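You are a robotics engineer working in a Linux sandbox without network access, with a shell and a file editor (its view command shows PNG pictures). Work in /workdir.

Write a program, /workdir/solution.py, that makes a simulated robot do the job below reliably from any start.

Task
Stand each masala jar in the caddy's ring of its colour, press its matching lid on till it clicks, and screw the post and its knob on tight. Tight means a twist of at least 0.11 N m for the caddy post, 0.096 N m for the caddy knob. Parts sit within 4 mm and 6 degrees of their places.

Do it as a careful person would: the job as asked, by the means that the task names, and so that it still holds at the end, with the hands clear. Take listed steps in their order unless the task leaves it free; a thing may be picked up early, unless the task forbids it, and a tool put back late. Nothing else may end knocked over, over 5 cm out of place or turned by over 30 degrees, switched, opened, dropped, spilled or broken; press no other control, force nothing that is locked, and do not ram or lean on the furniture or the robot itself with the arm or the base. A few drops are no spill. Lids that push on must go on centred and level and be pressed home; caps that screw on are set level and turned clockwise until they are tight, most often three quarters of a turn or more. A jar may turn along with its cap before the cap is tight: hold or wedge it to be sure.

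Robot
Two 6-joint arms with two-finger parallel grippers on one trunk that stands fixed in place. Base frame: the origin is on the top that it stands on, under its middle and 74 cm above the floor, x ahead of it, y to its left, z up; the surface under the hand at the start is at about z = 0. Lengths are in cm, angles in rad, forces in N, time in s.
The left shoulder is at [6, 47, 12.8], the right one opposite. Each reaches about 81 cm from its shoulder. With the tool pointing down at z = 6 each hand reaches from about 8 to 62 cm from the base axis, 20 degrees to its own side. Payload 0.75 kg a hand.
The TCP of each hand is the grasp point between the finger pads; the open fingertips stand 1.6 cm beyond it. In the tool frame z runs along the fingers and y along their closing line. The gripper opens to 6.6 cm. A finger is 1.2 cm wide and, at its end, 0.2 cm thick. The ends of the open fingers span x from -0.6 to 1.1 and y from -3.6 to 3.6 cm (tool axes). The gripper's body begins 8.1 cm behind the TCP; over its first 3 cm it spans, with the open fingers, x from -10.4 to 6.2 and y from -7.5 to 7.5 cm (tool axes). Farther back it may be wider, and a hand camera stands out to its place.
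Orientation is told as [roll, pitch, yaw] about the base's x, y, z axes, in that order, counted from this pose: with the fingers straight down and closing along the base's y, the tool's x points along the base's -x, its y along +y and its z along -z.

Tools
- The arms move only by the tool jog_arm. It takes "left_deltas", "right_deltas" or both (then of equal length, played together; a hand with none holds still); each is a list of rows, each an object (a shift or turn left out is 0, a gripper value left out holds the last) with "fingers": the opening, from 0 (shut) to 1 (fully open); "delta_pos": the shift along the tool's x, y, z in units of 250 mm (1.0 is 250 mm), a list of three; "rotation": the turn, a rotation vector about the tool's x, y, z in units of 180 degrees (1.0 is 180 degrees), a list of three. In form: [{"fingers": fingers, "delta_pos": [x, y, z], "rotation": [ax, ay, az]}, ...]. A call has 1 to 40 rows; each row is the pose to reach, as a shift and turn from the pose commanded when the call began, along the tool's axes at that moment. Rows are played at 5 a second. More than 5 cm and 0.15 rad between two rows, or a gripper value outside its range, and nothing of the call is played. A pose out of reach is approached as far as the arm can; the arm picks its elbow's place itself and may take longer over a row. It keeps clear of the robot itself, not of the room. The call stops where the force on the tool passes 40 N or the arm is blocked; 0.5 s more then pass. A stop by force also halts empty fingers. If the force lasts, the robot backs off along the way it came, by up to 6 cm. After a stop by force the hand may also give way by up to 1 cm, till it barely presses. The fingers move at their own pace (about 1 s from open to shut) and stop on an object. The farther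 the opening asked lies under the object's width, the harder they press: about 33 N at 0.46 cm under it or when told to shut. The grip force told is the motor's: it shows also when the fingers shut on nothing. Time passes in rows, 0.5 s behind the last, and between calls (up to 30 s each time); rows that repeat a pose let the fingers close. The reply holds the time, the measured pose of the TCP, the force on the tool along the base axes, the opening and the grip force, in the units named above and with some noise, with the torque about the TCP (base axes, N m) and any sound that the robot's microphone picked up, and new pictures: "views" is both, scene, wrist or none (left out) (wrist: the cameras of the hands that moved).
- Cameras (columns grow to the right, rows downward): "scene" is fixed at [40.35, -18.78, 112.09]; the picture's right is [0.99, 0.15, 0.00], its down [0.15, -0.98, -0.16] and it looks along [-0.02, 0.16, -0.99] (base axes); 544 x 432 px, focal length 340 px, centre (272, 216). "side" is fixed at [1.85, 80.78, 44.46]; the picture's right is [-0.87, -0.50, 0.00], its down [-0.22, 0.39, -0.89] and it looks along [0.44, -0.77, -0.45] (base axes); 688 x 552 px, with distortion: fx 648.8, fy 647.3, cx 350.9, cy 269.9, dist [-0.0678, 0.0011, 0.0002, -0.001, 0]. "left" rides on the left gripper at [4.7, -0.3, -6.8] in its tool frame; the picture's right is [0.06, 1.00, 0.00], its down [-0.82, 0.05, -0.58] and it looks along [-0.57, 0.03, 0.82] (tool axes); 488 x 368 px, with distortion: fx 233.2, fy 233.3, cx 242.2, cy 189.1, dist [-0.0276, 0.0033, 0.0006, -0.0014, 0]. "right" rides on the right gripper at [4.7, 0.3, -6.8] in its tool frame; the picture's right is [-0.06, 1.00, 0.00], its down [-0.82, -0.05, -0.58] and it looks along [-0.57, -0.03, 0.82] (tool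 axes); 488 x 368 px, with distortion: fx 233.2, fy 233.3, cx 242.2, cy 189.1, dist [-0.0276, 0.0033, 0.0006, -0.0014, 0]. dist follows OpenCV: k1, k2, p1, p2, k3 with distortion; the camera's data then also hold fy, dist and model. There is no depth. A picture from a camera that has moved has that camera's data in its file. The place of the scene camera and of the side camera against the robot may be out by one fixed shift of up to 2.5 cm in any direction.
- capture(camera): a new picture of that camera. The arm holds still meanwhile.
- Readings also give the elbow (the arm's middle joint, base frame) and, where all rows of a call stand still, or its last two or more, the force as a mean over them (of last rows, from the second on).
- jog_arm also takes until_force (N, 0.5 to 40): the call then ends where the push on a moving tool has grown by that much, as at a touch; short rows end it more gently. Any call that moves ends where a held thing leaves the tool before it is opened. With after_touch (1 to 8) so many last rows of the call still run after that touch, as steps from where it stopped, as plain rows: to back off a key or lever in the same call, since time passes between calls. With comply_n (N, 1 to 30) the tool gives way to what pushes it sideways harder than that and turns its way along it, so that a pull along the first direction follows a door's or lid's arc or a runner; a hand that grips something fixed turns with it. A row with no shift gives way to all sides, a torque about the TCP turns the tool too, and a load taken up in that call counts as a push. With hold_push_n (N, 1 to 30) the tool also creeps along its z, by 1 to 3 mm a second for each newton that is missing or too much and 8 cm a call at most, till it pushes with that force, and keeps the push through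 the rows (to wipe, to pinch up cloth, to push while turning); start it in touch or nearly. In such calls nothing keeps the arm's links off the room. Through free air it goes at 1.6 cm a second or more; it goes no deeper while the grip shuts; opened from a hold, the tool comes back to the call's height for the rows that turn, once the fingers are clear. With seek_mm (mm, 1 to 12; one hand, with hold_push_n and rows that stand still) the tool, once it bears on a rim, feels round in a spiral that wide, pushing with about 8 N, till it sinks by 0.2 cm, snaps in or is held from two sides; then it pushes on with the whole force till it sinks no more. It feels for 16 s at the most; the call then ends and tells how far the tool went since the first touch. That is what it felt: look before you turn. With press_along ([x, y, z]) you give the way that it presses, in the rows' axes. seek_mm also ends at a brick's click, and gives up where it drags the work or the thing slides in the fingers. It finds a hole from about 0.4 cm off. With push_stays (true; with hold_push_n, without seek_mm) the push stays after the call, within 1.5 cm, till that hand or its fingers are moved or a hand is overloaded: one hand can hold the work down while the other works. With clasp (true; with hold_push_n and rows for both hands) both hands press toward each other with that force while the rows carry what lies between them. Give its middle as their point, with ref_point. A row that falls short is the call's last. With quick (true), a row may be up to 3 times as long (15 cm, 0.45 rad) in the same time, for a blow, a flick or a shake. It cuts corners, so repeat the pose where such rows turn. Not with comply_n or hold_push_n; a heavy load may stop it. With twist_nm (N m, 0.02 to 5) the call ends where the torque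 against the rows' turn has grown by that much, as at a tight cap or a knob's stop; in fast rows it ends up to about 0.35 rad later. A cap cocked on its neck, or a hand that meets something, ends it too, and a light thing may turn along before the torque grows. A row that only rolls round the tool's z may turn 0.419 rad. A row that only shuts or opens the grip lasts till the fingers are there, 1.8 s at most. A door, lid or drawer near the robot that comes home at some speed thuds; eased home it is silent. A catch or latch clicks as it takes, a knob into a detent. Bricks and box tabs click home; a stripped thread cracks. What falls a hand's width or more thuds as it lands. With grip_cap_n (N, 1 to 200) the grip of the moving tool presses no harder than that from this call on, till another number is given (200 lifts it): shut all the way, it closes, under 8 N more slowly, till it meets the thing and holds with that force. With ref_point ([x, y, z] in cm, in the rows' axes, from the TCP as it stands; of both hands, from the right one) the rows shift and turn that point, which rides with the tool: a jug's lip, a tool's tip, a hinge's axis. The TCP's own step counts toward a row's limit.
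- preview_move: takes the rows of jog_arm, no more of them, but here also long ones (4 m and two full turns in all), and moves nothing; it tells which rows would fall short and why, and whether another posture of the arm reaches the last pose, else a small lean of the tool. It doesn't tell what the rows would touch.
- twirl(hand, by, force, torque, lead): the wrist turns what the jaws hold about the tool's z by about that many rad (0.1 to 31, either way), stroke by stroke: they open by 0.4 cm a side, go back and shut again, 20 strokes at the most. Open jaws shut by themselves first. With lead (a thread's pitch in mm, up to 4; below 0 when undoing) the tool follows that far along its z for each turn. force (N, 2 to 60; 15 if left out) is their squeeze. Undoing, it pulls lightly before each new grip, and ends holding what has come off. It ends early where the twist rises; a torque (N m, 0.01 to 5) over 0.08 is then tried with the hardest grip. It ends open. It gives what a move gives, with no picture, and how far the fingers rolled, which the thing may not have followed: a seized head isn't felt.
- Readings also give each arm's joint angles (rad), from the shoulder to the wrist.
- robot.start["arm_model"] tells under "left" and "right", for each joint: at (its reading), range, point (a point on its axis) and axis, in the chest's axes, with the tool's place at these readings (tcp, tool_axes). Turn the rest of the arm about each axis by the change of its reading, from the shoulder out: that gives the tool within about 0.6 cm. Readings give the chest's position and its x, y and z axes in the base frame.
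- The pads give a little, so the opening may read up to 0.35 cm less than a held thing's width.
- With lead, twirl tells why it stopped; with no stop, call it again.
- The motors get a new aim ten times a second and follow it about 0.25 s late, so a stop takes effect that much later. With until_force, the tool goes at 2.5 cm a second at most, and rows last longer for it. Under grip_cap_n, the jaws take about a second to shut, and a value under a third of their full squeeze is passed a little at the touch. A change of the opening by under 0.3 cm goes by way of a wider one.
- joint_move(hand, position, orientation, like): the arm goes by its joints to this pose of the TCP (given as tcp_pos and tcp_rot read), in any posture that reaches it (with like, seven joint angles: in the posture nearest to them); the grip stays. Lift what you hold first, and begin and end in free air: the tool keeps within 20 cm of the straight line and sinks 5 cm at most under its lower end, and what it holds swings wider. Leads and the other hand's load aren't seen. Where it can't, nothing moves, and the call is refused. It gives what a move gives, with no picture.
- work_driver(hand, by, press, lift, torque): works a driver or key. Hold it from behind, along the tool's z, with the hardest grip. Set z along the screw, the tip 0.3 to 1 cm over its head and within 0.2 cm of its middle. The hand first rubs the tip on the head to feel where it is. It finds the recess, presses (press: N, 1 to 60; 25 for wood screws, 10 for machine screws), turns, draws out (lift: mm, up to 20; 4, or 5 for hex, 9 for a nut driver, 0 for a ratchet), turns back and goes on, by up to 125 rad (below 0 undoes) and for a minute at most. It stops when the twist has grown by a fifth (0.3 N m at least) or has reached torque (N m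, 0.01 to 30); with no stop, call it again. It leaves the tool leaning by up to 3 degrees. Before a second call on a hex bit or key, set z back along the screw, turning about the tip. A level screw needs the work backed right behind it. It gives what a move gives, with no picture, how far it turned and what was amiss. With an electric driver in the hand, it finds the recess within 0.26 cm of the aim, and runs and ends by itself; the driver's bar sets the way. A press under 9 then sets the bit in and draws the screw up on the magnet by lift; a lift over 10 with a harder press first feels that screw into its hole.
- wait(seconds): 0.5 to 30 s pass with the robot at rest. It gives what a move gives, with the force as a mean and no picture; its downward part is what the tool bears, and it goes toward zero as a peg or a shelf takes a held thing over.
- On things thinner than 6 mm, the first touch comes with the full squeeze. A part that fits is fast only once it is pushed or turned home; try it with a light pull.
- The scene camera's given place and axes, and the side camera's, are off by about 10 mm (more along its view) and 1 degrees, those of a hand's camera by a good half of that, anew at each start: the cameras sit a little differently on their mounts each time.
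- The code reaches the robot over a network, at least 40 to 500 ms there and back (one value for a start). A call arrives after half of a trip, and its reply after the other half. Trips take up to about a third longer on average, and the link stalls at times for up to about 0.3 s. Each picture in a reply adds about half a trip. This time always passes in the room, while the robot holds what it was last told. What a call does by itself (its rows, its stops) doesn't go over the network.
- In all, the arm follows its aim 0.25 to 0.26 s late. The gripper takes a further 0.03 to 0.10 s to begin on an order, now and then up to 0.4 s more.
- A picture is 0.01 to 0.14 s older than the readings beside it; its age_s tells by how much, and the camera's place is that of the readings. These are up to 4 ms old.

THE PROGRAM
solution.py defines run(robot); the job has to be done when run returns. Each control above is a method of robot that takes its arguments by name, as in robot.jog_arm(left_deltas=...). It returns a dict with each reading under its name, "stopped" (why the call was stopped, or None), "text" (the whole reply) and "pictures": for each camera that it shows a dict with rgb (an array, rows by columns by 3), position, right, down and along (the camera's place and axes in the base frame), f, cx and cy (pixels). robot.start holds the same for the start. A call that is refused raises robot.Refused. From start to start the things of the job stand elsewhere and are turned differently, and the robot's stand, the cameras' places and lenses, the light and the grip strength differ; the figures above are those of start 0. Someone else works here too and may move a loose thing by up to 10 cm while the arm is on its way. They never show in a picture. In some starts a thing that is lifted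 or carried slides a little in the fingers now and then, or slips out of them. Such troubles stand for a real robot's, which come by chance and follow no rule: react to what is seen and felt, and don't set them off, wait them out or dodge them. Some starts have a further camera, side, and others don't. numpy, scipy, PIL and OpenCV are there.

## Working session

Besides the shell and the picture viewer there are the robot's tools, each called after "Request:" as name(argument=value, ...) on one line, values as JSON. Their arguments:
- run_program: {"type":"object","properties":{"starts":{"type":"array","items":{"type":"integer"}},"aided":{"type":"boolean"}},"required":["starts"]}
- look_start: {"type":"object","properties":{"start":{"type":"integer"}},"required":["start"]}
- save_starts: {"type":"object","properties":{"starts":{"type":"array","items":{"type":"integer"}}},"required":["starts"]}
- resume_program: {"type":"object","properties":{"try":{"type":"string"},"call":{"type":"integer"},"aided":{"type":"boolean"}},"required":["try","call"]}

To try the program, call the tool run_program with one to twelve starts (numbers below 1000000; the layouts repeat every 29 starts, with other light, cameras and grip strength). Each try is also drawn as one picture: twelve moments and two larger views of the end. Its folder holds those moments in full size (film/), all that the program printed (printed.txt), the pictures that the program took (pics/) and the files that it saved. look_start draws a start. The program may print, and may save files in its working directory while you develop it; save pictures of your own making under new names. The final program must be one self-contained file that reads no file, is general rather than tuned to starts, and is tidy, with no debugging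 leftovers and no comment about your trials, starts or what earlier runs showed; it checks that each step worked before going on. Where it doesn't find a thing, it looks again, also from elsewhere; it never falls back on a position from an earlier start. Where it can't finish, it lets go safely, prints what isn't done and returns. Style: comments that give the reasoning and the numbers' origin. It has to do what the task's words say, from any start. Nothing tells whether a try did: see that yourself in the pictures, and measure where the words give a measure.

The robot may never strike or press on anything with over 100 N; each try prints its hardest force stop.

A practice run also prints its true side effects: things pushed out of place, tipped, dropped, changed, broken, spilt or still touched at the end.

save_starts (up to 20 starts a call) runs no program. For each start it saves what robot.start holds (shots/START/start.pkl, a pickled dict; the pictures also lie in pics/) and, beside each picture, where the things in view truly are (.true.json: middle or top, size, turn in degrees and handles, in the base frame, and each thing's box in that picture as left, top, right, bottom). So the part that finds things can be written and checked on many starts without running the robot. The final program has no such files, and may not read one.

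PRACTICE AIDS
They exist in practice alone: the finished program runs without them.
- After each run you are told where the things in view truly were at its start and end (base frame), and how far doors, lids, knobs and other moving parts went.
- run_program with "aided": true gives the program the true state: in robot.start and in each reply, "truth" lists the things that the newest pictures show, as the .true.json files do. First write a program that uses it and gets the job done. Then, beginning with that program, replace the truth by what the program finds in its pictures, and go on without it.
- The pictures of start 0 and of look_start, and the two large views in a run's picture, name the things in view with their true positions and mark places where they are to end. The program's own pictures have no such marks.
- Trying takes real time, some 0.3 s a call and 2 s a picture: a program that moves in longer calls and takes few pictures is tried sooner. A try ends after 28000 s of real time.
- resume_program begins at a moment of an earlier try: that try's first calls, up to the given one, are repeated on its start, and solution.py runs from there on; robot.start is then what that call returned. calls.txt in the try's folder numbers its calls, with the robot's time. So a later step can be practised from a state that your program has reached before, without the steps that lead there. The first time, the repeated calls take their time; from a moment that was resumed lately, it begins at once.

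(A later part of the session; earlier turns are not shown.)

```bash
cd /workdir; sed -n 1,380p src/g_job.py
```

```text
# ---------------------------------------------------------------- looking for things

# Poses from which an arm's camera covers its half of the table: bearing from the shoulder (toward
# the middle), distance, height, turn and lean of the tool.  The elbow stays clear of the walls.
OVERVIEW = [(1.2, 38, 30, -1.2, -0.4), (0.2, 43, 30, -1.6, -0.4), (0.3, 29, 30, -2, -0.4), (0.2, 28, 30, 0, -0.2),
            (0.2, 47, 26, 0, 0), (0, 38, 30, 1.2, -0.4), (-0.2, 28, 30, 2, -0.4), (0.8, 33, 30, 1.6, -0.4)]

# What a way may begin and end with: a rise to get over things, a draw toward the shoulder to get round the card.
RISES, DRAWS = (0, 2, 4, 6, 9, 13, 19), (0, 7, 16)

# For each shape: the height of its seat above what it is mounted on (caddy, jar, caddy, post),
# how far above the seat it first touches, the height of its foot when carried over the caddy,
# and the shape that takes it.
SEATS = {JAR: (1.2, 1.6, 9.8, RING), LID: (5.9, 0.5, 12.2, JAR),
         POST: (1.79, 1.3, 14.3, HUB), KNOB: (10.5, 1.05, 16.0, POST)}
THREADS = {POST: 0.33, KNOB: 0.57}   # how far they sink while they are turned, at 1 mm a turn
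TIGHT = 0.24   # N m: twice what the task asks, as the reading is in doubt by 0.05 and more


class Job:
    def __init__(self, robot):
        self.robot, self.bench = robot, None
        self.arms = [Arm(robot, side) for side in SHOULDER]

    def get_ready(self):
        """Find the caddy, calibrate each arm on it and find the parts."""
        _, place, axes = max((search_caddy(View(self.robot.start["pictures"][camera]), np.array([36, 0, 0]), 21)
                              for camera in ("left", "right", "scene")), key=lambda found: found[0])
        self.arms[1].swing(*self.parking(self.arms[1]))
        for count, arm in enumerate(self.arms * 3):
            place, axes = self.calibrate(arm, place, axes)
            arm.swing(*self.parking(arm))
            arm.parked = True
            if count > 0 and self.align():
                break
        else:
            raise Trouble("the two arms do not agree on where the caddy is")
        self.bench = Bench(self.arms[0].caddy[0])
        finds = []
        for nudge in (0, 1):   # a part that is not known for sure could be knocked over
            left, right = (self.overview(arm, nudge) for arm in self.arms)
            self.bench.wall = find_wall(left + right, self.bench.middle) - 0.5
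            finds += self.finds(self.arms[0], left) + self.finds(self.arms[1], right)
            if self.allot(finds, self.bench.parts) > 0.5:
                break

    def align(self):
        """An arm alone cannot tell the offset of its first joint.  The caddy lies where the two
        arms' distances meet; they must then agree on its turn, or it was moved meanwhile."""
        left, right = (apart(arm.caddy[0], arm.shoulder) for arm in self.arms)
        x, y, _ = SHOULDER["left"]
        across = (right ** 2 - left ** 2) / (4 * y)
        place = np.array([x + np.sqrt(max(left ** 2 - (y - across) ** 2, 0)), across, 0])
        offsets = [bearing(place - arm.shoulder) - bearing(arm.caddy[0] - arm.shoulder) for arm in self.arms]
        turns = [about_z(offset) @ arm.caddy[1] for offset, arm in zip(offsets, self.arms)]
        if np.abs(offsets).max() > 0.1 or abs(bearing(turns[0].T @ turns[1][:, 0])) > 0.03:
            return False
        for arm, offset, axes in zip(self.arms, offsets, turns):
            arm.offsets[0] += offset
            arm.caddy = place + arm.caddy[0] * UP, axes
        return True

    @staticmethod
    def calibrate(arm, place, axes):
        """Calibrate an arm; if that fails, look for the caddy anew, from elsewhere each time."""
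        for twist in (0.4, -0.4, None):
            try:
                arm.calibrate(place, axes)
                return arm.caddy
            except Trouble as trouble:
                if twist is None:
                    raise
                print(f"Looking for the caddy again: {trouble}.")
            arm.offsets, arm.mount = np.zeros(6), arm.given_mount
            yaw = bearing([36, 0, 0] - arm.shoulder)
            view = arm.swing(arm.shoulder * [1, 1, 0] + 42 * heading(yaw) + 28 * UP, tool_axes(yaw + twist, 0.2),
                             look=True)
            _, place, axes = search_caddy(view, np.array([36, 0, 0]), 24)

    def overview(self, arm, nudge=0.0):
        """Views that cover this arm's half of the table."""
        self.use(arm)
        inward, views = -np.sign(arm.shoulder[1]), []
        for direction, distance, height, twist, lean in OVERVIEW:
            yaw = inward * (direction + 0.2 * nudge)
            pose = arm.within_reach(arm.shoulder * [1, 1, 0] + (distance + 5 * nudge) * heading(yaw) + height * UP,
                                    tool_axes(yaw + inward * twist, lean))
            views.append(arm.swing(*pose, look=True) if views else self.travel(arm, *pose, fingers=OPEN, look=True))
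        return views

    def half(self, arm):
        """Two corners of the layer in which things lie on this arm's half of the table."""
        inward = -np.sign(arm.shoulder[1])
        sides = sorted([8 * inward, self.bench.middle[1] - 63 * inward])
        return np.array([3, sides[0], 0.5]), np.array([self.bench.wall, sides[1], 4])

    def finds(self, arm, views):
        """What stands on this arm's half of the table: score, shape, place and colour misses."""
        views = [view.without(self.mounted(arm)) for view in views]
        return [(score, shape, place, colour_misses(views, arm.white, shape, place))
                for score, shape, place in scan(views, list(SEATS), *self.half(arm))
                if score > 0.4 and self.bench.is_table(place)]

    def allot(self, finds, parts):
        """Share out the finds among the parts by shape and colour, each find once; returns the
        weakest score among the parts."""
        finds = [find for find in finds if not any(
            other[0] > find[0] + 0.06 * (other[1] is not find[1]) and apart(other[2], find[2]) < 3 for other in finds)]
        costs = np.full((len(parts), len(finds) + len(parts)), -0.3)   # a part may also stay unfound
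        for i, part in enumerate(parts):
            for j, (score, shape, place, misses) in enumerate(finds):
                miss = misses[COLOURS.index(part.colour)] if part.colour else 0
                fits = shape is part.shape and part.is_like(misses)
                stayed = part.place is not None and apart(part.place, place) < 2
                costs[i, j] = 0.5 * miss - score - 0.2 * stayed + 0.12 * part.blanks_at(place) if fits else 1
        shares = [(parts[i], finds[j]) for i, j in zip(*linear_sum_assignment(costs)) if j < len(finds)]
        for part, (_, _, place, _) in shares:
            part.place, part.axes = place, LEVEL
        return min(find[0] for _, find in shares) if len(shares) == len(parts) > 0 else 0

    def locate(self, arm, views, part, low, high):
        """Find a part that may have fallen, also onto other things; tells whether it shows."""
        shape, hidden = part.shape, self.hiding(self.mounted(arm)[1:])
        guesses = rummage(views, shape, part.colour, low, high, self.bench.could_rest)
        fits = [fit_outline(views, shape.outline, *guess, [0.3, 0.3, 0.3, 0.1, 0.1, 0.1], hidden=hidden)
                for guess in [*guesses, (self.goal_of(arm, part), LEVEL)]]
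        for fit in sorted(fits, key=lambda fit: -fit.support * fit.count * 0.8 ** part.blanks_at(fit.place)):
            if (fit.support > 0.55 + 0.1 * part.blanks_at(fit.place)
                    and fit.count > 25 * shape.radius + 6 * shape.height
                    and self.bench.could_rest(shape, fit.place, fit.axes[:, 2])
                    and part.is_like(colour_misses(views, arm.white, shape, fit.place, fit.axes))):
                part.place, part.axes = fit.place, tipped(fit.axes[:, 2]) if tilt(fit.axes) > 0.1 else LEVEL
                part.fast = shape in THREADS and np.linalg.norm(fit.place - self.goal_of(arm, part)) < 0.8
                return True
        return False

    def search(self, part):
        """Look for a part: from three sides round its last place, then over the whole table, and
        if need be a second time from other poses."""
        last = self.bench.middle if part.place is None else part.place * [1, 1, 0]
        arms = sorted(self.arms, key=lambda arm: apart(arm.shoulder, last))
        part.lost = part.fast = False
        self.use(arms[0])
        views = [self.look_over(arms[0], last, attempt, fingers=OPEN) for attempt in range(3)]
        part.place = None
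        if self.locate(arms[0], views, part, last - [13, 13, 0], last + 13):
            return
        for nudge, arm in itertools.product((0, 1), arms):
            views = self.overview(arm, nudge)
            self.allot(self.finds(arm, views), [p for p in self.bench.parts if p.seat is None and (
                p.place is None or p.stands and p.place[1] * arm.shoulder[1] > 0)])
            if part.place is not None or self.locate(arm, views, part, *self.half(arm)):
                return
        raise Trouble(f"the {part.name} is not to be seen")

    def spot(self, arm, part, view):
        """Measure a part in a close view.  One that stands on the table may have been moved by 13 cm."""
        if part.fast:
            guesses = [self.goal_of(arm, part) + 0.2 * UP] * self.measure_caddy(arm, view)
        elif part.stands:
            others = [p.place for p in self.bench.parts if p is not part and p.place is not None]
            guesses = [place for score, _, place in scan([view], [part.shape], part.place - 13, part.place + 13)[:6]
                       if score > 0.35 and self.bench.is_table(place) and all(apart(place, p) > 2.5 for p in others)]
            guesses = sorted([*guesses, part.place], key=lambda place: apart(place, part.place) > 1.5)
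        else:
            guesses = [part.place]
        for place in guesses:
            fit = self.refit(arm, part, view, place, 0.5)
            # In the card's shadow, only half of the black knob's outline shows.
            if (fit.support > (0.38 if part.shape is KNOB else 0.5) and fit.count > 25
                    and part.is_like(colour_misses([view], arm.white, part.shape, fit.place, fit.axes))):
                part.place, part.axes = fit.place, tipped(fit.axes[:, 2])
                return True
        return False

    def refit(self, arm, part, view, place, doubt):
        """Fit a part to a view, near a place."""
        swing = 0 if part.stands or part.fast else 0.05
        return fit_outline([view], part.shape.outline, place, part.axes, [doubt, doubt, doubt / 2, swing, swing, swing],
                           (8, 6, 5, 4, 3, 2, 2), None if part.stands else self.hiding(self.mounted(arm)[1:]))

    def mounted(self, arm, caddy=None):
        """Shape, place and axes of the caddy's pieces and all that stands in it, as this arm measures them."""
        place, axes = caddy or arm.caddy
        pieces = [(PLATE, np.zeros(3)), (HUB, PLATE.height * UP)] + [(RING, ring + PLATE.height * UP) for ring in RINGS]
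        pieces += [(part.shape, part.seat) for part in self.bench.parts if part.seat is not None]
        return [(shape, place + axes @ seat, axes) for shape, seat in pieces]

    @staticmethod
    def hiding(things):
        """A test of which points some things hide from an eye."""
        def hidden(eye, points):
            covered = np.zeros(len(points), bool)
            for shape, place, axes in things:
                covered |= shape.blocks(axes.T @ (eye - place), (points - place) @ axes, 0.1)
            return covered
        return hidden

    def fit_caddy(self, arm, view, place, axes, in_front):
        """Fit the caddy, with all that is mounted in it, to a view."""
        things, outline = self.mounted(arm, (place, axes)), []
        for own in things:
            points, tangents = own[0].outline(axes.T @ (view.eye - own[1]), 0.4)
            points = own[1] + points @ axes.T
            shown = ~self.hiding([thing for thing in [*things[1:], *in_front] if thing is not own])(view.eye, points)
            outline.append(np.hstack([(points[shown] - place) @ axes, tangents[shown]]))
        outline = np.hsplit(np.vstack(outline), 2)
        return fit_outline([view], lambda eye: outline, place, axes, [0.4, 0.4, 0.2, 0, 0, 0.03], WIDE)

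    def measure_caddy(self, arm, view, in_front=()):
        """Find the caddy in a view, where it was or within 12 cm of there; tells whether it shows."""
        tops = [RING_TOP if self.bench.part(JAR, colour).seat is None else SEATS[JAR][0] + JAR.height
                for colour in COLOURS]
        if arm.load:
            in_front = [(arm.load.shape, view.tcp + view.tool @ arm.foot, view.tool @ arm.load_axes)]
        behind = view.without(in_front)
        maps = colour_maps(behind)
        for moved, k in itertools.product((False, True), range(7)):
            if k == 0:
                place, axes = search_caddy(behind, arm.caddy[0], 12, tops)[1:] if moved else arm.caddy
            # Beyond 5 mm the edges lie outside the search windows, so six places round it are tried too.
            fit = self.fit_caddy(arm, view, place + 0.7 * (k > 0) * heading(k * np.pi / 3), axes, in_front)
            # Its outline is the same every 45 degrees, so the colours have to agree as well.
            colours = ring_score(view, maps, np.tile(fit.place, (8, 1)),
                                 turn(np.arange(8)[:, None] * np.pi / 4 * UP) @ fit.axes, tops)
            if fit.support > 0.45 and fit.count > 30 and colours[0] > 0.6 * colours.max():
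                self.caddy_at(arm, fit.place, fit.axes)
                return True
        return False

    def caddy_at(self, arm, place, axes):
        """Note the caddy's pose.  The other arm keeps its own measure unless the caddy was moved."""
        for other in self.arms:
            if other is arm or apart(other.caddy[0], place) > 0.8 or abs(bearing(other.caddy[1].T @ axes[:, 0])) > 0.04:
                other.caddy = place, axes
        self.bench.caddy = place
        for part in self.bench.parts:
            if part.seat is not None:
                part.place = place + axes @ part.seat

    def look_over(self, arm, place, attempt, **options):
        """A view of a place from well above it; each attempt looks from another side."""
        yaw = bearing(place - arm.shoulder) + (0, 0.9, -0.9)[attempt % 3]
        return self.travel(arm, *self.roomy(arm, place * [1, 1, 0] - 5 * heading(yaw) + 25 * UP, tool_axes(yaw)),
                           look=True, **options)

    def find_caddy(self, arm):
        if not any(self.measure_caddy(arm, self.look_over(arm, arm.caddy[0], attempt)) for attempt in range(3)):
            raise Trouble("the caddy is not to be seen")

    def measure_load(self, arm, view, first=False):
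        """See how the part sits in the fingers now.  It may have slid or swung between the pads,
        but it stays midway between them and square to them."""
        shape = arm.load.shape
        if not arm.holds:
            raise Trouble(f"the {arm.load.name} is not in the fingers, which read {arm.opening} cm")
        own, hidden = arm.own_view(), self.hiding(self.mounted(arm)[1:])
        pinch = shape.pinch * UP   # the fit runs in the tool frame, about the pinched point

        def fit(outline, start, slid, swung, slack, windows=WIDE):
            def centred(eye):
                points, tangents = outline(eye + pinch)
                return points - pinch, tangents

            return fit_outline([own], centred, start.place - slid * view.tool[2], about_y(swung) @ start.axes,
                               [slack[0], 0.02, slack[1], slack[2] / 5, slack[2], 0], windows,
                               lambda eye, points: hidden(view.eye, view.tcp + points @ view.tool.T))

        last = Fit(arm.foot + arm.load_axes @ pinch, arm.load_axes)
        slides = sorted(np.arange(-1, shape.height - shape.pinch + 0.3, 0.5), key=abs)
        if shape in THREADS:
            # The knob's round outline shows no swing; the post's foot does, but not over the hub's rim.
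            best = max((fit(shape.sharp_outline, last, slid, 0, (0.07 if first else 0.02, 0.3, 0)) for slid in slides),
                       key=lambda found: found.support)
            if first and shape is POST:
                best = max((fit(shape.outline, best, 0, swung, (0.1, 0.1, 0.05), WIDE[3:]) for swung in (0, -0.1, 0.1)),
                           key=lambda found: found.support)
        else:
            best = fit(shape.outline, last, 0, 0, (0.01, 0.01, 0.003), (2, 2))
            needed = best.support + (0 if first else 0.1)   # a pose that was measured is not given up lightly
            for swung, slid in itertools.product((0, -0.15, 0.15), slides):
                if best.support < 0.75 or first and swung == slid == 0:
                    moved = fit(shape.outline, last, slid, swung, (0.3, 0.3, 0.1))
                    if moved.support > max(needed, best.support):
                        best = moved
        if best.support < 0.4:
            raise Trouble(f"the {arm.load.name} does not show in the fingers as it should")
        arm.foot, arm.load_axes = best.place - best.axes @ pinch, best.axes
        return shape, view.tcp + view.tool @ arm.foot, view.tool @ arm.load_axes

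    # ------------------------------------------------------------ moving

    @staticmethod
    def parking(arm):
        return arm.shoulder * [1, 1, 0] + [30, 0, 23], tool_axes(0)

    def use(self, arm):
        """Get the other arm out of this one's way (both, for None)."""
        for other in self.arms:
            if other is not arm and not other.parked:
                self.travel(other, *self.parking(other))
            other.parked = other is not arm

    def park(self):
        self.use(None)

    def roomy(self, arm, tcp, axes):
        """The pose nearest to this one that is within reach and has 2 cm of room."""
        poses = [arm.within_reach(tcp + shift, axes)
                 for shift in np.mgrid[-9:10:3, -9:10:3, 0:7:3].reshape(3, -1).T]
        room = self.bench.arm_room(arm, poses, OPEN, None)
        return poses[np.argmax(np.minimum(room, 2) - [0.05 * np.linalg.norm(pose[0] - tcp) for pose in poses])]

    def travel(self, arm, tcp, axes, **options):
        """Go up, across and down, by the least detour that leaves 2 cm of room."""
        if arm.adrift:
            arm.anchor()
        ends = [arm.to_true(*arm.aim), (tcp, axes)]

        def corner(end, rise, draw=0):
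            top, axes = arm.within_reach(end[0] + rise * UP, end[1]) if rise else end
            draw = np.clip(apart(top, arm.shoulder) - 32, 0, draw)   # nearer, the wrist runs out of bend
            return top - draw * heading(bearing(top - arm.shoulder)), axes

        best = (np.inf,)
        for detour in sorted(itertools.product(RISES, RISES, DRAWS, DRAWS), key=sum):
            if best[0] <= 0.03 * sum(detour):
                break
            first, last = map(corner, ends, detour)
            corners = [first, *(corner(*way) for way in zip(ends, detour, detour[2:]) if way[2]), last]
            # The arm follows late and cuts corners, so it stays a row longer in each.
            route = [pose for a, b in zip(corners, corners[1:]) for pose in [a, *arm.arc(a, b)]]
            # 2.5 cm of doubt cover the gaps between rows and the places known only roughly.
            lack = np.maximum(2 - self.bench.arm_room(arm, route, OPEN, arm.load, 2.5, arm.load_points()), 0)
            best = min(best, (np.linalg.norm(lack) + 0.03 * sum(detour), detour, route), key=lambda way: way[0])
        _, detour, route = best
        up, down = ([corner(end, rise / 2)] if rise > 5 else [] for end, rise in zip(ends, detour))
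        return arm.move(*up, route[0], *route, route[-1], *down, (tcp, axes), **options)

    @staticmethod
    def upright(arm, axes):
        """The tool axes nearest to these in which the held part stands upright."""
        return turn(np.cross(axes @ arm.load_axes[:, 2], UP)) @ axes

    # ------------------------------------------------------------ picking up and putting down

    def seat_of(self, part):
        """Where the part's foot belongs, in the caddy's frame."""
        base = self.bench.base(part)
        below = base.seat if base else RINGS[COLOURS.index(part.colour)] if part.colour else np.zeros(3)
        return below + SEATS[part.shape][0] * UP

    def goal_of(self, arm, part):
        return arm.caddy[0] + arm.caddy[1] @ self.seat_of(part)

    def seat_grips(self, arm, part):
        goal = self.goal_of(arm, part)
        if part.shape not in THREADS:
            costs, yaws = grips(self.bench, arm, part, goal, SEATS[part.shape][2] - 1.5 - goal[2])
            return costs + 100 * (LEANS > 0.6), yaws
        costs, yaws = grips(self.bench, arm, part, goal, 3)   # the spare reach is needed for rolling
        return costs + 40 * np.abs(LEANS), yaws   # a leaning wrist is bad at screwing

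    def plan(self, part):
        """The arm, lean and two yaws for the part's next trip, and the waiting spot if it has to
        change hands or grip on the way.  A part keeps its lean from one end of a trip to the other."""
        if part.fast:   # it only has to be gripped again where it is
            _, arm, k, yaws = min(((costs.min(), arm, costs.argmin(), yaws) for arm in self.arms
                                   for costs, yaws in [self.seat_grips(arm, part)]), key=lambda plan: plan[0])
            return arm, LEANS[k], yaws[k], yaws[k], None
        spot = self.bench.free_spot(part)
        picks, seats, waits = ([find(arm) for arm in self.arms] for find in (
            lambda arm: grips(self.bench, arm, part, part.place, 6, part.axes),
            lambda arm: self.seat_grips(arm, part), lambda arm: grips(self.bench, arm, part, spot, 6)))
        second_trip = 2 + min((wait[0] + seat[0]).min() for wait, seat in zip(waits, seats))
        plans = []
        for arm, pick, seat, wait in zip(self.arms, picks, seats, waits):
            for end, extra, place in [(seat, 0, None), (wait, second_trip, spot)]:
```

```bash
cd /workdir; sed -n 381,760p src/g_job.py
```

```text
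                costs = pick[0] + end[0] + extra
                k = costs.argmin()
                plans.append((costs[k], arm, LEANS[k], pick[1][k], end[1][k], place))
        best = min(plans, key=lambda plan: plan[0])
        if best[0] > 30:
            part.lost = True   # perhaps it was seen wrongly
            raise Trouble(f"no hand can get at the {part.name} and its seat")
        return best[1:]

    def pick(self, arm, part, hold):
        """Grip a part; hold is the tool's axes against it.  Returns False if it is not as planned for."""
        shape, planned, point = part.shape, part.place, pinch_point(part.shape)
        tcp, axes = look_pose(shape, part.place, part.axes @ hold, part.axes)
        view = self.travel(arm, *arm.within_reach(tcp, axes), fingers=OPEN, look=True)
        if not self.spot(arm, part, view):
            view = self.travel(arm, *self.roomy(arm, tcp - 13 * axes[:, 2], axes), look=True)
            if not self.spot(arm, part, view):
                part.miss(planned)
            return False
        if apart(part.place, planned) > 3:
            return False
        axes, over = part.axes @ hold, headroom(shape, part.axes)
        arm.move(arm.within_reach(*grip_pose(shape, part.place + (over + 1.5) * UP, axes, part.axes)),
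                 fingers=gape(shape.width))
        fit = self.refit(arm, part, arm.steer(point, part.pinch + over * UP, axes, look=True), part.place, 0.2)
        if fit.support < 0.33:
            return False
        part.place, part.axes = fit.place, tipped(fit.axes[:, 2])
        arm.centre(point, part.pinch, axes, 0.3)
        arm.steer(point, part.pinch + 0.6 * UP, axes)
        arm.steer(point, part.pinch, axes)
        if arm.at(point)[2] > part.pinch[2] + 0.2:
            arm.steer(point, part.pinch, axes)
        arm.centre(point, part.pinch, axes, 0.15, 2)
        if arm.at(point)[2] > part.pinch[2] + (2.5 if shape is POST else 0.6):   # the post's shaft is long
            part.barred.append(axes)
            raise Trouble(f"the fingers do not get down to the {part.name}")
        self.grip(arm, part)
        near = ARM_BASE + 1.5 + shape.radius - apart(part.place, arm.shoulder)
        if near > 0:   # a part that rubs up along the arm's base would jam
            tcp, axes = arm.to_true(*arm.aim)
            arm.move((tcp + 1.2 * UP + near * heading(bearing(part.place - arm.shoulder)), axes))
        return True

    @staticmethod
    def grip(arm, part):
        arm.move(fingers=0)
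        if abs(arm.opening - part.shape.width) > 0.4:
            part.miss(part.place)
            raise Trouble(f"the fingers shut to {arm.opening} cm, which is not the {part.name}'s width")
        tcp, axes = arm.pose
        arm.load, arm.foot = part, axes.T @ (part.place - tcp) * [1, 0, 1]
        arm.load_axes, part.axes = axes.T @ part.axes, LEVEL

    def let_go(self, arm):
        """Open, draw the fingers clear of the part and look at it."""
        part, shape = arm.load, arm.load.shape
        part.place = arm.at(arm.foot)
        threaded = shape in THREADS   # their height shows best from between the fingers
        close = arm.move(fingers=gape(shape.width), look=threaded)
        arm.load = None
        _, (tcp, axes) = way = arm.rise(shape.height - shape.pinch + 2.5)
        return arm.move(*way, arm.within_reach(tcp - 4 * axes[:, 2], axes), look=not threaded) or close

    def put_down(self, arm, spot, axes):
        """Stand the held part on the table."""
        part = arm.load
        view = self.travel(arm, spot + 3 * UP - axes @ arm.foot, axes, look=True)
        try:
            self.measure_load(arm, view, first=True)
        except Trouble:   # a part that shows badly is set down as it was gripped
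            if not arm.holds:
                raise
        axes = self.upright(arm, axes)
        for gap in (1.0, 0.2, -0.15):
            arm.steer(arm.foot, arm.at(arm.foot) * [1, 1, 0] + gap * UP, axes)
        self.spot(arm, part, self.let_go(arm))

    # ------------------------------------------------------------ mounting

    def base_of(self, arm, part):
        """The mounted thing that takes the part, and all the others that may hide it."""
        shape, things = SEATS[part.shape][3], self.mounted(arm)[1:]
        base = min((thing for thing in things if thing[0] is shape), key=lambda t: apart(t[1], self.goal_of(arm, part)))
        return base, [thing for thing in things if thing is not base]

    def vantage(self, arm, axes):
        """Where to stop with the load so that the camera sees most of what takes it, and from close by."""
        (shape, place, _), others = self.base_of(arm, arm.load)
        over = place * [1, 1, 0] + SEATS[arm.load.shape][2] * UP - axes @ arm.foot
        poses = [arm.within_reach(over + shift, axes) for shift in np.mgrid[-8:9:2, -8:9:2, 0:1].reshape(3, -1).T]
        rooms = self.bench.arm_room(arm, poses, arm.opening, arm.load, 0, arm.load_points())
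        own, scores = arm.own_view(), []
        for (tcp, _), room in zip(poses, rooms):
            eye = tcp + axes @ arm.mount[0]
            points = shape.outline(eye - place, 0.5)[0]
            points = place + points[points[:, 2] > 0.7 * min(shape.height, 9) - 1.5]   # its upper part counts
            load = arm.load.shape, tcp + axes @ arm.foot, axes @ arm.load_axes
            shown = sample(own.clear, own.project((points - tcp) @ axes)) > 0.5
            shown &= ~self.hiding([load, *others])(eye, points)
            scores.append(shown.mean() - 0.02 * apart(tcp, over) - 0.02 * apart(eye, place) - max(1.5 - room, 0))
        for _ in range(arm.load.troubles):   # a new attempt looks from elsewhere
            taken = poses[np.argmax(scores)][0]
            scores = [score - 0.3 * (apart(tcp, taken) < 5) for score, (tcp, _) in zip(scores, poses)]
        return poses[np.argmax(scores)]

    def follow_caddy(self, arm, view):
        """Measure the caddy round the held part.  The trip's plan holds for small changes only."""
        planned, shows = self.goal_of(arm, arm.load), self.measure_caddy(arm, view)
        if apart(self.goal_of(arm, arm.load), planned) > 2.5:
            raise Trouble("the caddy has been moved")
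        return shows

    def bring_over(self, arm, axes):
        """Carry the held part to just above its seat; returns the seat's place and the tool's axes."""
        part = arm.load
        _, entry, carried, _ = SEATS[part.shape]
        view = self.travel(arm, *self.vantage(arm, axes), look=True)
        load = self.measure_load(arm, view, first=True)
        if not self.follow_caddy(arm, view):
            self.find_caddy(arm)
            raise Trouble("the caddy did not show where it was")
        # Jars have 2 mm of play in their rings, so what takes the part is measured by itself.
        (shape, place, _), others = self.base_of(arm, part)
        fit = fit_outline([view], shape.outline, place, LEVEL, [0.2, 0.2, 0.03, 0, 0, 0],
                          (8, 6, 4, 3, 2, 2), self.hiding([*others, load]))
        goal = self.goal_of(arm, part) + (fit.place - place) * [1, 1, 0] * (fit.support > 0.45)
        seat, axes = arm.caddy[1].T @ (goal - arm.caddy[0]), self.upright(arm, axes)
        arm.move(*(arm.within_reach(goal * [1, 1, 0] + height * UP - axes @ arm.foot, axes)
                   for height in np.linspace(carried, goal[2] + entry + 2, 4)[[0, 0, 1, 2, 3]]))
        for _ in range(3):   # once more if the part has slid on the way down
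            foot, view = arm.foot, arm.steer(arm.foot, goal + (entry + 1.1) * UP, axes, look=True)
            self.measure_load(arm, view)
            # The calibration shifts by some millimetres with the posture; the caddy shows by how much.
            if self.follow_caddy(arm, view):
                goal = arm.caddy[0] + arm.caddy[1] @ seat
            axes = self.upright(arm, axes)
            if np.linalg.norm(arm.foot - foot) < 0.3:
                break
        arm.steer(arm.foot, goal + (entry + 0.4) * UP, axes)
        arm.centre(arm.foot, goal, axes, 0.06 if part.shape in THREADS else 0.1)
        return goal, axes

    @staticmethod
    def bear_down(arm, over, axes, floor, push=5):
        """Lower the held part in steps of about 4 N till it bears the push, or has passed the floor.
        Each step mends the sideways drift of the one before."""
        for _ in range(7):
            if arm.push < push and arm.at(arm.foot)[2] > floor:
                arm.steer(arm.foot, np.r_[over[:2], arm.at(arm.foot)[2] - 0.5], axes)

    def stand_jar(self, arm, goal, axes):
        """Lower the jar into its ring; if it meets the rim, lift it and try 1.5 mm to each side."""
        for k in range(5):
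            over = goal + 0.15 * (k > 0) * heading(bearing(arm.shoulder - goal) + k * np.pi / 2)
            if k:
                arm.steer(arm.foot, over + (SEATS[JAR][1] + 0.4) * UP, axes)
            self.bear_down(arm, over, axes, goal[2] + 0.15, 7)
            if arm.at(arm.foot)[2] < goal[2] + 0.5:
                return
        raise Trouble(f"the {arm.load.name} rests on its ring's rim")

    def press_lid(self, arm, goal, axes):
        """Press in steps of 2 to 4 N till the click is heard, which takes up to 20 N."""
        arm.steer(arm.foot, goal + 0.15 * UP, axes)
        for _ in range(14):
            if not arm.load.fast and arm.push < 26:
                arm.steer(arm.foot, np.r_[goal[:2], arm.at(arm.foot)[2] - 0.5], axes)
        if not arm.load.fast:
            raise Trouble(f"the {arm.load.name} did not click")

    def find_thread(self, arm, goal, axes):
        """Lower the part onto its stud.  The hole is found within 1 mm only; a part that rests on
        the stud's tip slides in when it is turned to and fro under a light push."""
        sunk = goal[2] + (SEATS[arm.load.shape][1] + THREADS[arm.load.shape]) / 2   # between tip and thread
        for k in range(18):
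            over = goal + 0.06 * np.sqrt(k) * heading(2.4 * k)   # a sunflower spiral, out to 2.5 mm
            arm.centre(arm.foot, over, axes, 0.06, 1)
            self.bear_down(arm, over, axes, sunk)
            if arm.at(arm.foot)[2] < sunk:
                self.bear_down(arm, arm.at(arm.foot), axes, goal[2] - 0.3)
                # It may just have slid in the fingers, and would fall over when they open.
                _, foot, _ = self.measure_load(arm, arm.move(look=True))
                if foot[2] < sunk and apart(foot, goal) < 0.4 and arm.push > 2:
                    arm.load.fast = True
                    return axes
                break
            axes = about_z(-arm.roll(arm.foot, axes, 0.5 if k % 2 else -0.5)) @ axes
        raise Trouble(f"the {arm.load.name} did not find its stud")

    @staticmethod
    def turn_room(arm, point, axes, sense):
        """How far the hand can roll about a point of its frame, clockwise (1) or back (-1)."""
        aim, aim_axes = arm.to_true(*arm.aim)
        pivot, sag, angle = aim + aim_axes @ point, aim_axes @ axes.T, 0.0
        while angle < 5:
            turned = sag @ about_z(-sense * (angle + 0.1)) @ axes
            pose = pivot - turned @ point, turned
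            if arm.stretch(*pose) > 0.2 or sense * inverse(arm.side, *pose)[5] > 2.5:
                break
            angle += 0.1
        return angle

    @staticmethod
    def draw_in(arm, axes):
        """A leaning wrist drags the caddy about with every stroke.  If an upright one cannot reach
        the held part, rather slide the caddy nearer once; a centimetre or two will do."""
        foot = arm.at(arm.foot)
        short = arm.stretch(*grip_pose(arm.load.shape, foot + 0.4 * UP, FINGERS_DOWN))
        if short > 0:
            arm.centre(arm.foot, foot - (short + 0.5) * heading(bearing(foot - arm.shoulder)), axes, 0.2)

    def regrip(self, arm, goal):
        """Open, roll back, see where the part stands and grip it again, with the wrist upright."""
        part, shape, point = arm.load, arm.load.shape, pinch_point(arm.load.shape)
        part.place = arm.at(arm.foot)
        part.place[2] = goal[2] + np.clip(part.place[2] - goal[2], 0.1, THREADS[shape] - 0.1)
        arm.move(fingers=gape(shape.width))
        arm.load, axes = None, tool_axes(bearing(arm.pose[1][:, 1]) - np.pi / 2)
        pinch = (shape.pinch + 0.4) * UP   # the freed hand sags, and its pads must not miss the knob's head
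        axes = about_z(-arm.roll(point, axes, -self.turn_room(arm, point, axes, -1),
                                 (arm.at(point) - part.place - pinch)[2])) @ axes
        fit = fit_close(arm.steer(point, part.place + pinch, axes, look=True), shape, part.place)
        if fit.support < 0.25:
            raise Trouble(f"the {part.name} does not stand on its stud")
        if fit.support > 0.4:
            part.place = fit.place
        self.caddy_at(arm, np.r_[part.place[:2], arm.caddy[0][2]], arm.caddy[1])   # turning drags it a little
        for _ in range(4):
            if abs(arm.at(point) - part.place - pinch)[2] > 0.5 or tilt(-arm.pose[1]) > 0.02:
                arm.steer(point, part.place + pinch, axes)
        arm.centre(point, part.place, axes, 0.08, 3)
        self.grip(arm, part)
        return axes

    def tighten(self, arm, axes):
        """Creep on to the thread's end; returns whether the part is tight, and the tool's axes.

        Over the last half radian the thread's drag grows to 0.17 N m.  At its end the twist jumps
        by 0.25 N m a step, and near 0.45 N m the caddy would turn along although it is pushed down.
        """
        self.bear_down(arm, arm.at(arm.foot), axes, arm.at(arm.foot)[2] - 0.4)
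        twists = []
        while len(twists) < 6 or len(twists) < 20 and np.median(twists[-3:]) > 0.05:
            axes = about_z(-arm.roll(arm.foot, axes, 0.03, rest=3)) @ axes
            twists.append(arm.twist)
            if arm.twist > TIGHT:
                return True, axes
        # The pads may slip first.  On the thin post a weak grip slips early; the knob's twist then
        # finishes it, as that passes through the post's thread as well.
        return sorted(twists)[-4] > (0.09 if arm.load.shape is POST else 0.18), axes

    def screw(self, arm, goal, axes):
        """Turn the part stroke by stroke till its thread begins to drag, then tighten it."""
        part, turned = arm.load, 0
        while turned < 2 * np.pi * THREADS[part.shape] / 0.1 + 25:
            room = self.turn_room(arm, arm.foot, axes, 1)
            angle = arm.roll(arm.foot, axes, room, room / (2 * np.pi) * 0.1, twist_nm=0.09)   # 1 mm of pitch
            drags, turned = angle < room or arm.twist > 0.07, turned + max(angle, 2)
            self.draw_in(arm, about_z(-angle) @ axes)
            axes = self.regrip(arm, goal)
            if drags:
                tight, axes = self.tighten(arm, axes)
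                if tight:
                    return
        raise Trouble(f"the {part.name} turns without getting tight")

    def check_seat(self, arm, part, view):
        """Measure the part against the caddy, and count it as mounted if it sits as the task asks."""
        for attempt in range(3):
            self.measure_caddy(arm, view, [(part.shape, part.place, LEVEL)])
            others = [thing for thing in self.mounted(arm) if thing[0] is RING or apart(thing[1], part.place) > 3]
            fit = fit_outline([view], part.shape.outline, part.place, LEVEL, [0.2, 0.2, 0.2, 0.05, 0.05, 0],
                              (8, 6, 5, 4, 3, 2, 2), self.hiding(others))
            seat = arm.caddy[1].T @ (fit.place - arm.caddy[0])
            miss = seat - self.seat_of(part)
            if fit.support > 0.4 and np.linalg.norm(miss) < 0.4 and tilt(fit.axes) < np.radians(5):
                part.seat = seat - miss[2] * UP   # its height is better known from what it rests on
                return
            if attempt < 2:
                yaw = bearing(part.place - arm.shoulder) + (0.6, -0.6)[attempt]
                pose = look_pose(part.shape, part.place + 2 * UP, tool_axes(yaw, 0.25))
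                view = self.travel(arm, *self.roomy(arm, *pose), fingers=OPEN, look=True)
        raise Trouble(f"the {part.name} seems to sit {np.linalg.norm(miss):.1f} cm and "
                      f"{np.degrees(tilt(fit.axes)):.0f} degrees off")

    # ------------------------------------------------------------ the whole job

    def trip(self, part):
        """Take a part to its seat, or to where the next trip can take it from."""
        if part.place is None or part.lost:
            self.search(part)
        arm, lean, pick_yaw, end_yaw, spot = self.plan(part)
        self.use(arm)
        arm.errand, arm.lean, planned = part, lean, tool_axes(end_yaw, lean)
        if self.pick(arm, part, tool_axes(pick_yaw, lean)):
            if spot is None or part.fast:
                self.mount(arm, part, planned)
            else:
                self.put_down(arm, spot, planned)
        arm.errand = None

    def mount(self, arm, part, planned):
        if not part.fast:
            goal, axes = self.bring_over(arm, planned)
            if part.shape in THREADS:
                self.screw(arm, goal, self.find_thread(arm, goal, axes))
            else:
                (self.stand_jar if part.shape is JAR else self.press_lid)(arm, goal, axes)
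        elif part.shape in THREADS:
            self.screw(arm, self.goal_of(arm, part), planned)
        self.check_seat(arm, part, self.let_go(arm))

    def recover(self):
        """After a trip that broke off: get the hand up and empty, with its part set down safely."""
        for arm in self.arms:
            if not (part := arm.errand):
                continue
            arm.move()
            if arm.holds and not part.fast:
                arm.move(*arm.rise(np.clip(SEATS[part.shape][2] - arm.at(arm.foot)[2], 0, 3)))   # off its seat
                spot = self.bench.free_spot(part)
                yaw = grips(self.bench, arm, part, spot, 6)[1][np.abs(LEANS - arm.lean).argmin()]
                self.put_down(arm, spot, tool_axes(yaw, arm.lean))
            else:
                if part.fast:
                    part.place, part.axes = self.goal_of(arm, part), LEVEL
                elif arm.load:
                    part.place, part.lost = arm.at(arm.foot), True
                arm.load = None
                arm.move(fingers=gape(arm.opening))
                arm.move(*arm.rise(np.clip(22 - arm.pose[0][2], 0, 7)))
            arm.errand = None

    def assemble(self):
        order, base = self.order(), self.bench.base
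        while due := [part for part in order if part.seat is None and part.trips < 16 and part.troubles < 8
                      and (not base(part) or base(part).seat is not None)]:
            # A part that keeps giving trouble waits till the others of its kind are out of its way.
            part = min(due, key=lambda part: (list(SEATS).index(part.shape), part.troubles // 3))
            part.trips += 1
            try:
                self.recover()
                self.trip(part)
            except Trouble as trouble:
                part.troubles += 1
                print(f"Trying again: {trouble}.")

    def order(self):
        """Jars, lids, post, knob.  The rings that are hardest to reach come first, while a
        leaning hand still has room."""
        place, axes = self.arms[0].caddy
        colours = sorted(COLOURS, key=lambda colour: -min(
            apart(place + axes @ RINGS[COLOURS.index(colour)], shoulder) for shoulder in SHOULDER.values()))
        return ([self.bench.part(shape, colour) for shape in (JAR, LID) for colour in colours]
                + [self.bench.part(POST), self.bench.part(KNOB)])


def run(robot):
    job = Job(robot)
    for step in (job.get_ready, job.assemble, job.recover, job.park):
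        try:
            step()
        except Trouble as trouble:
            print(f"Giving up: {trouble}.")
            if step == job.get_ready:
                print("Not done: all of the job.")
                return
    left = [part.name for part in job.bench.parts if part.seat is None]
    print(f"Not done: {', '.join(left)}." if left else "Done: jars, lids, post and knob are in place.")
```

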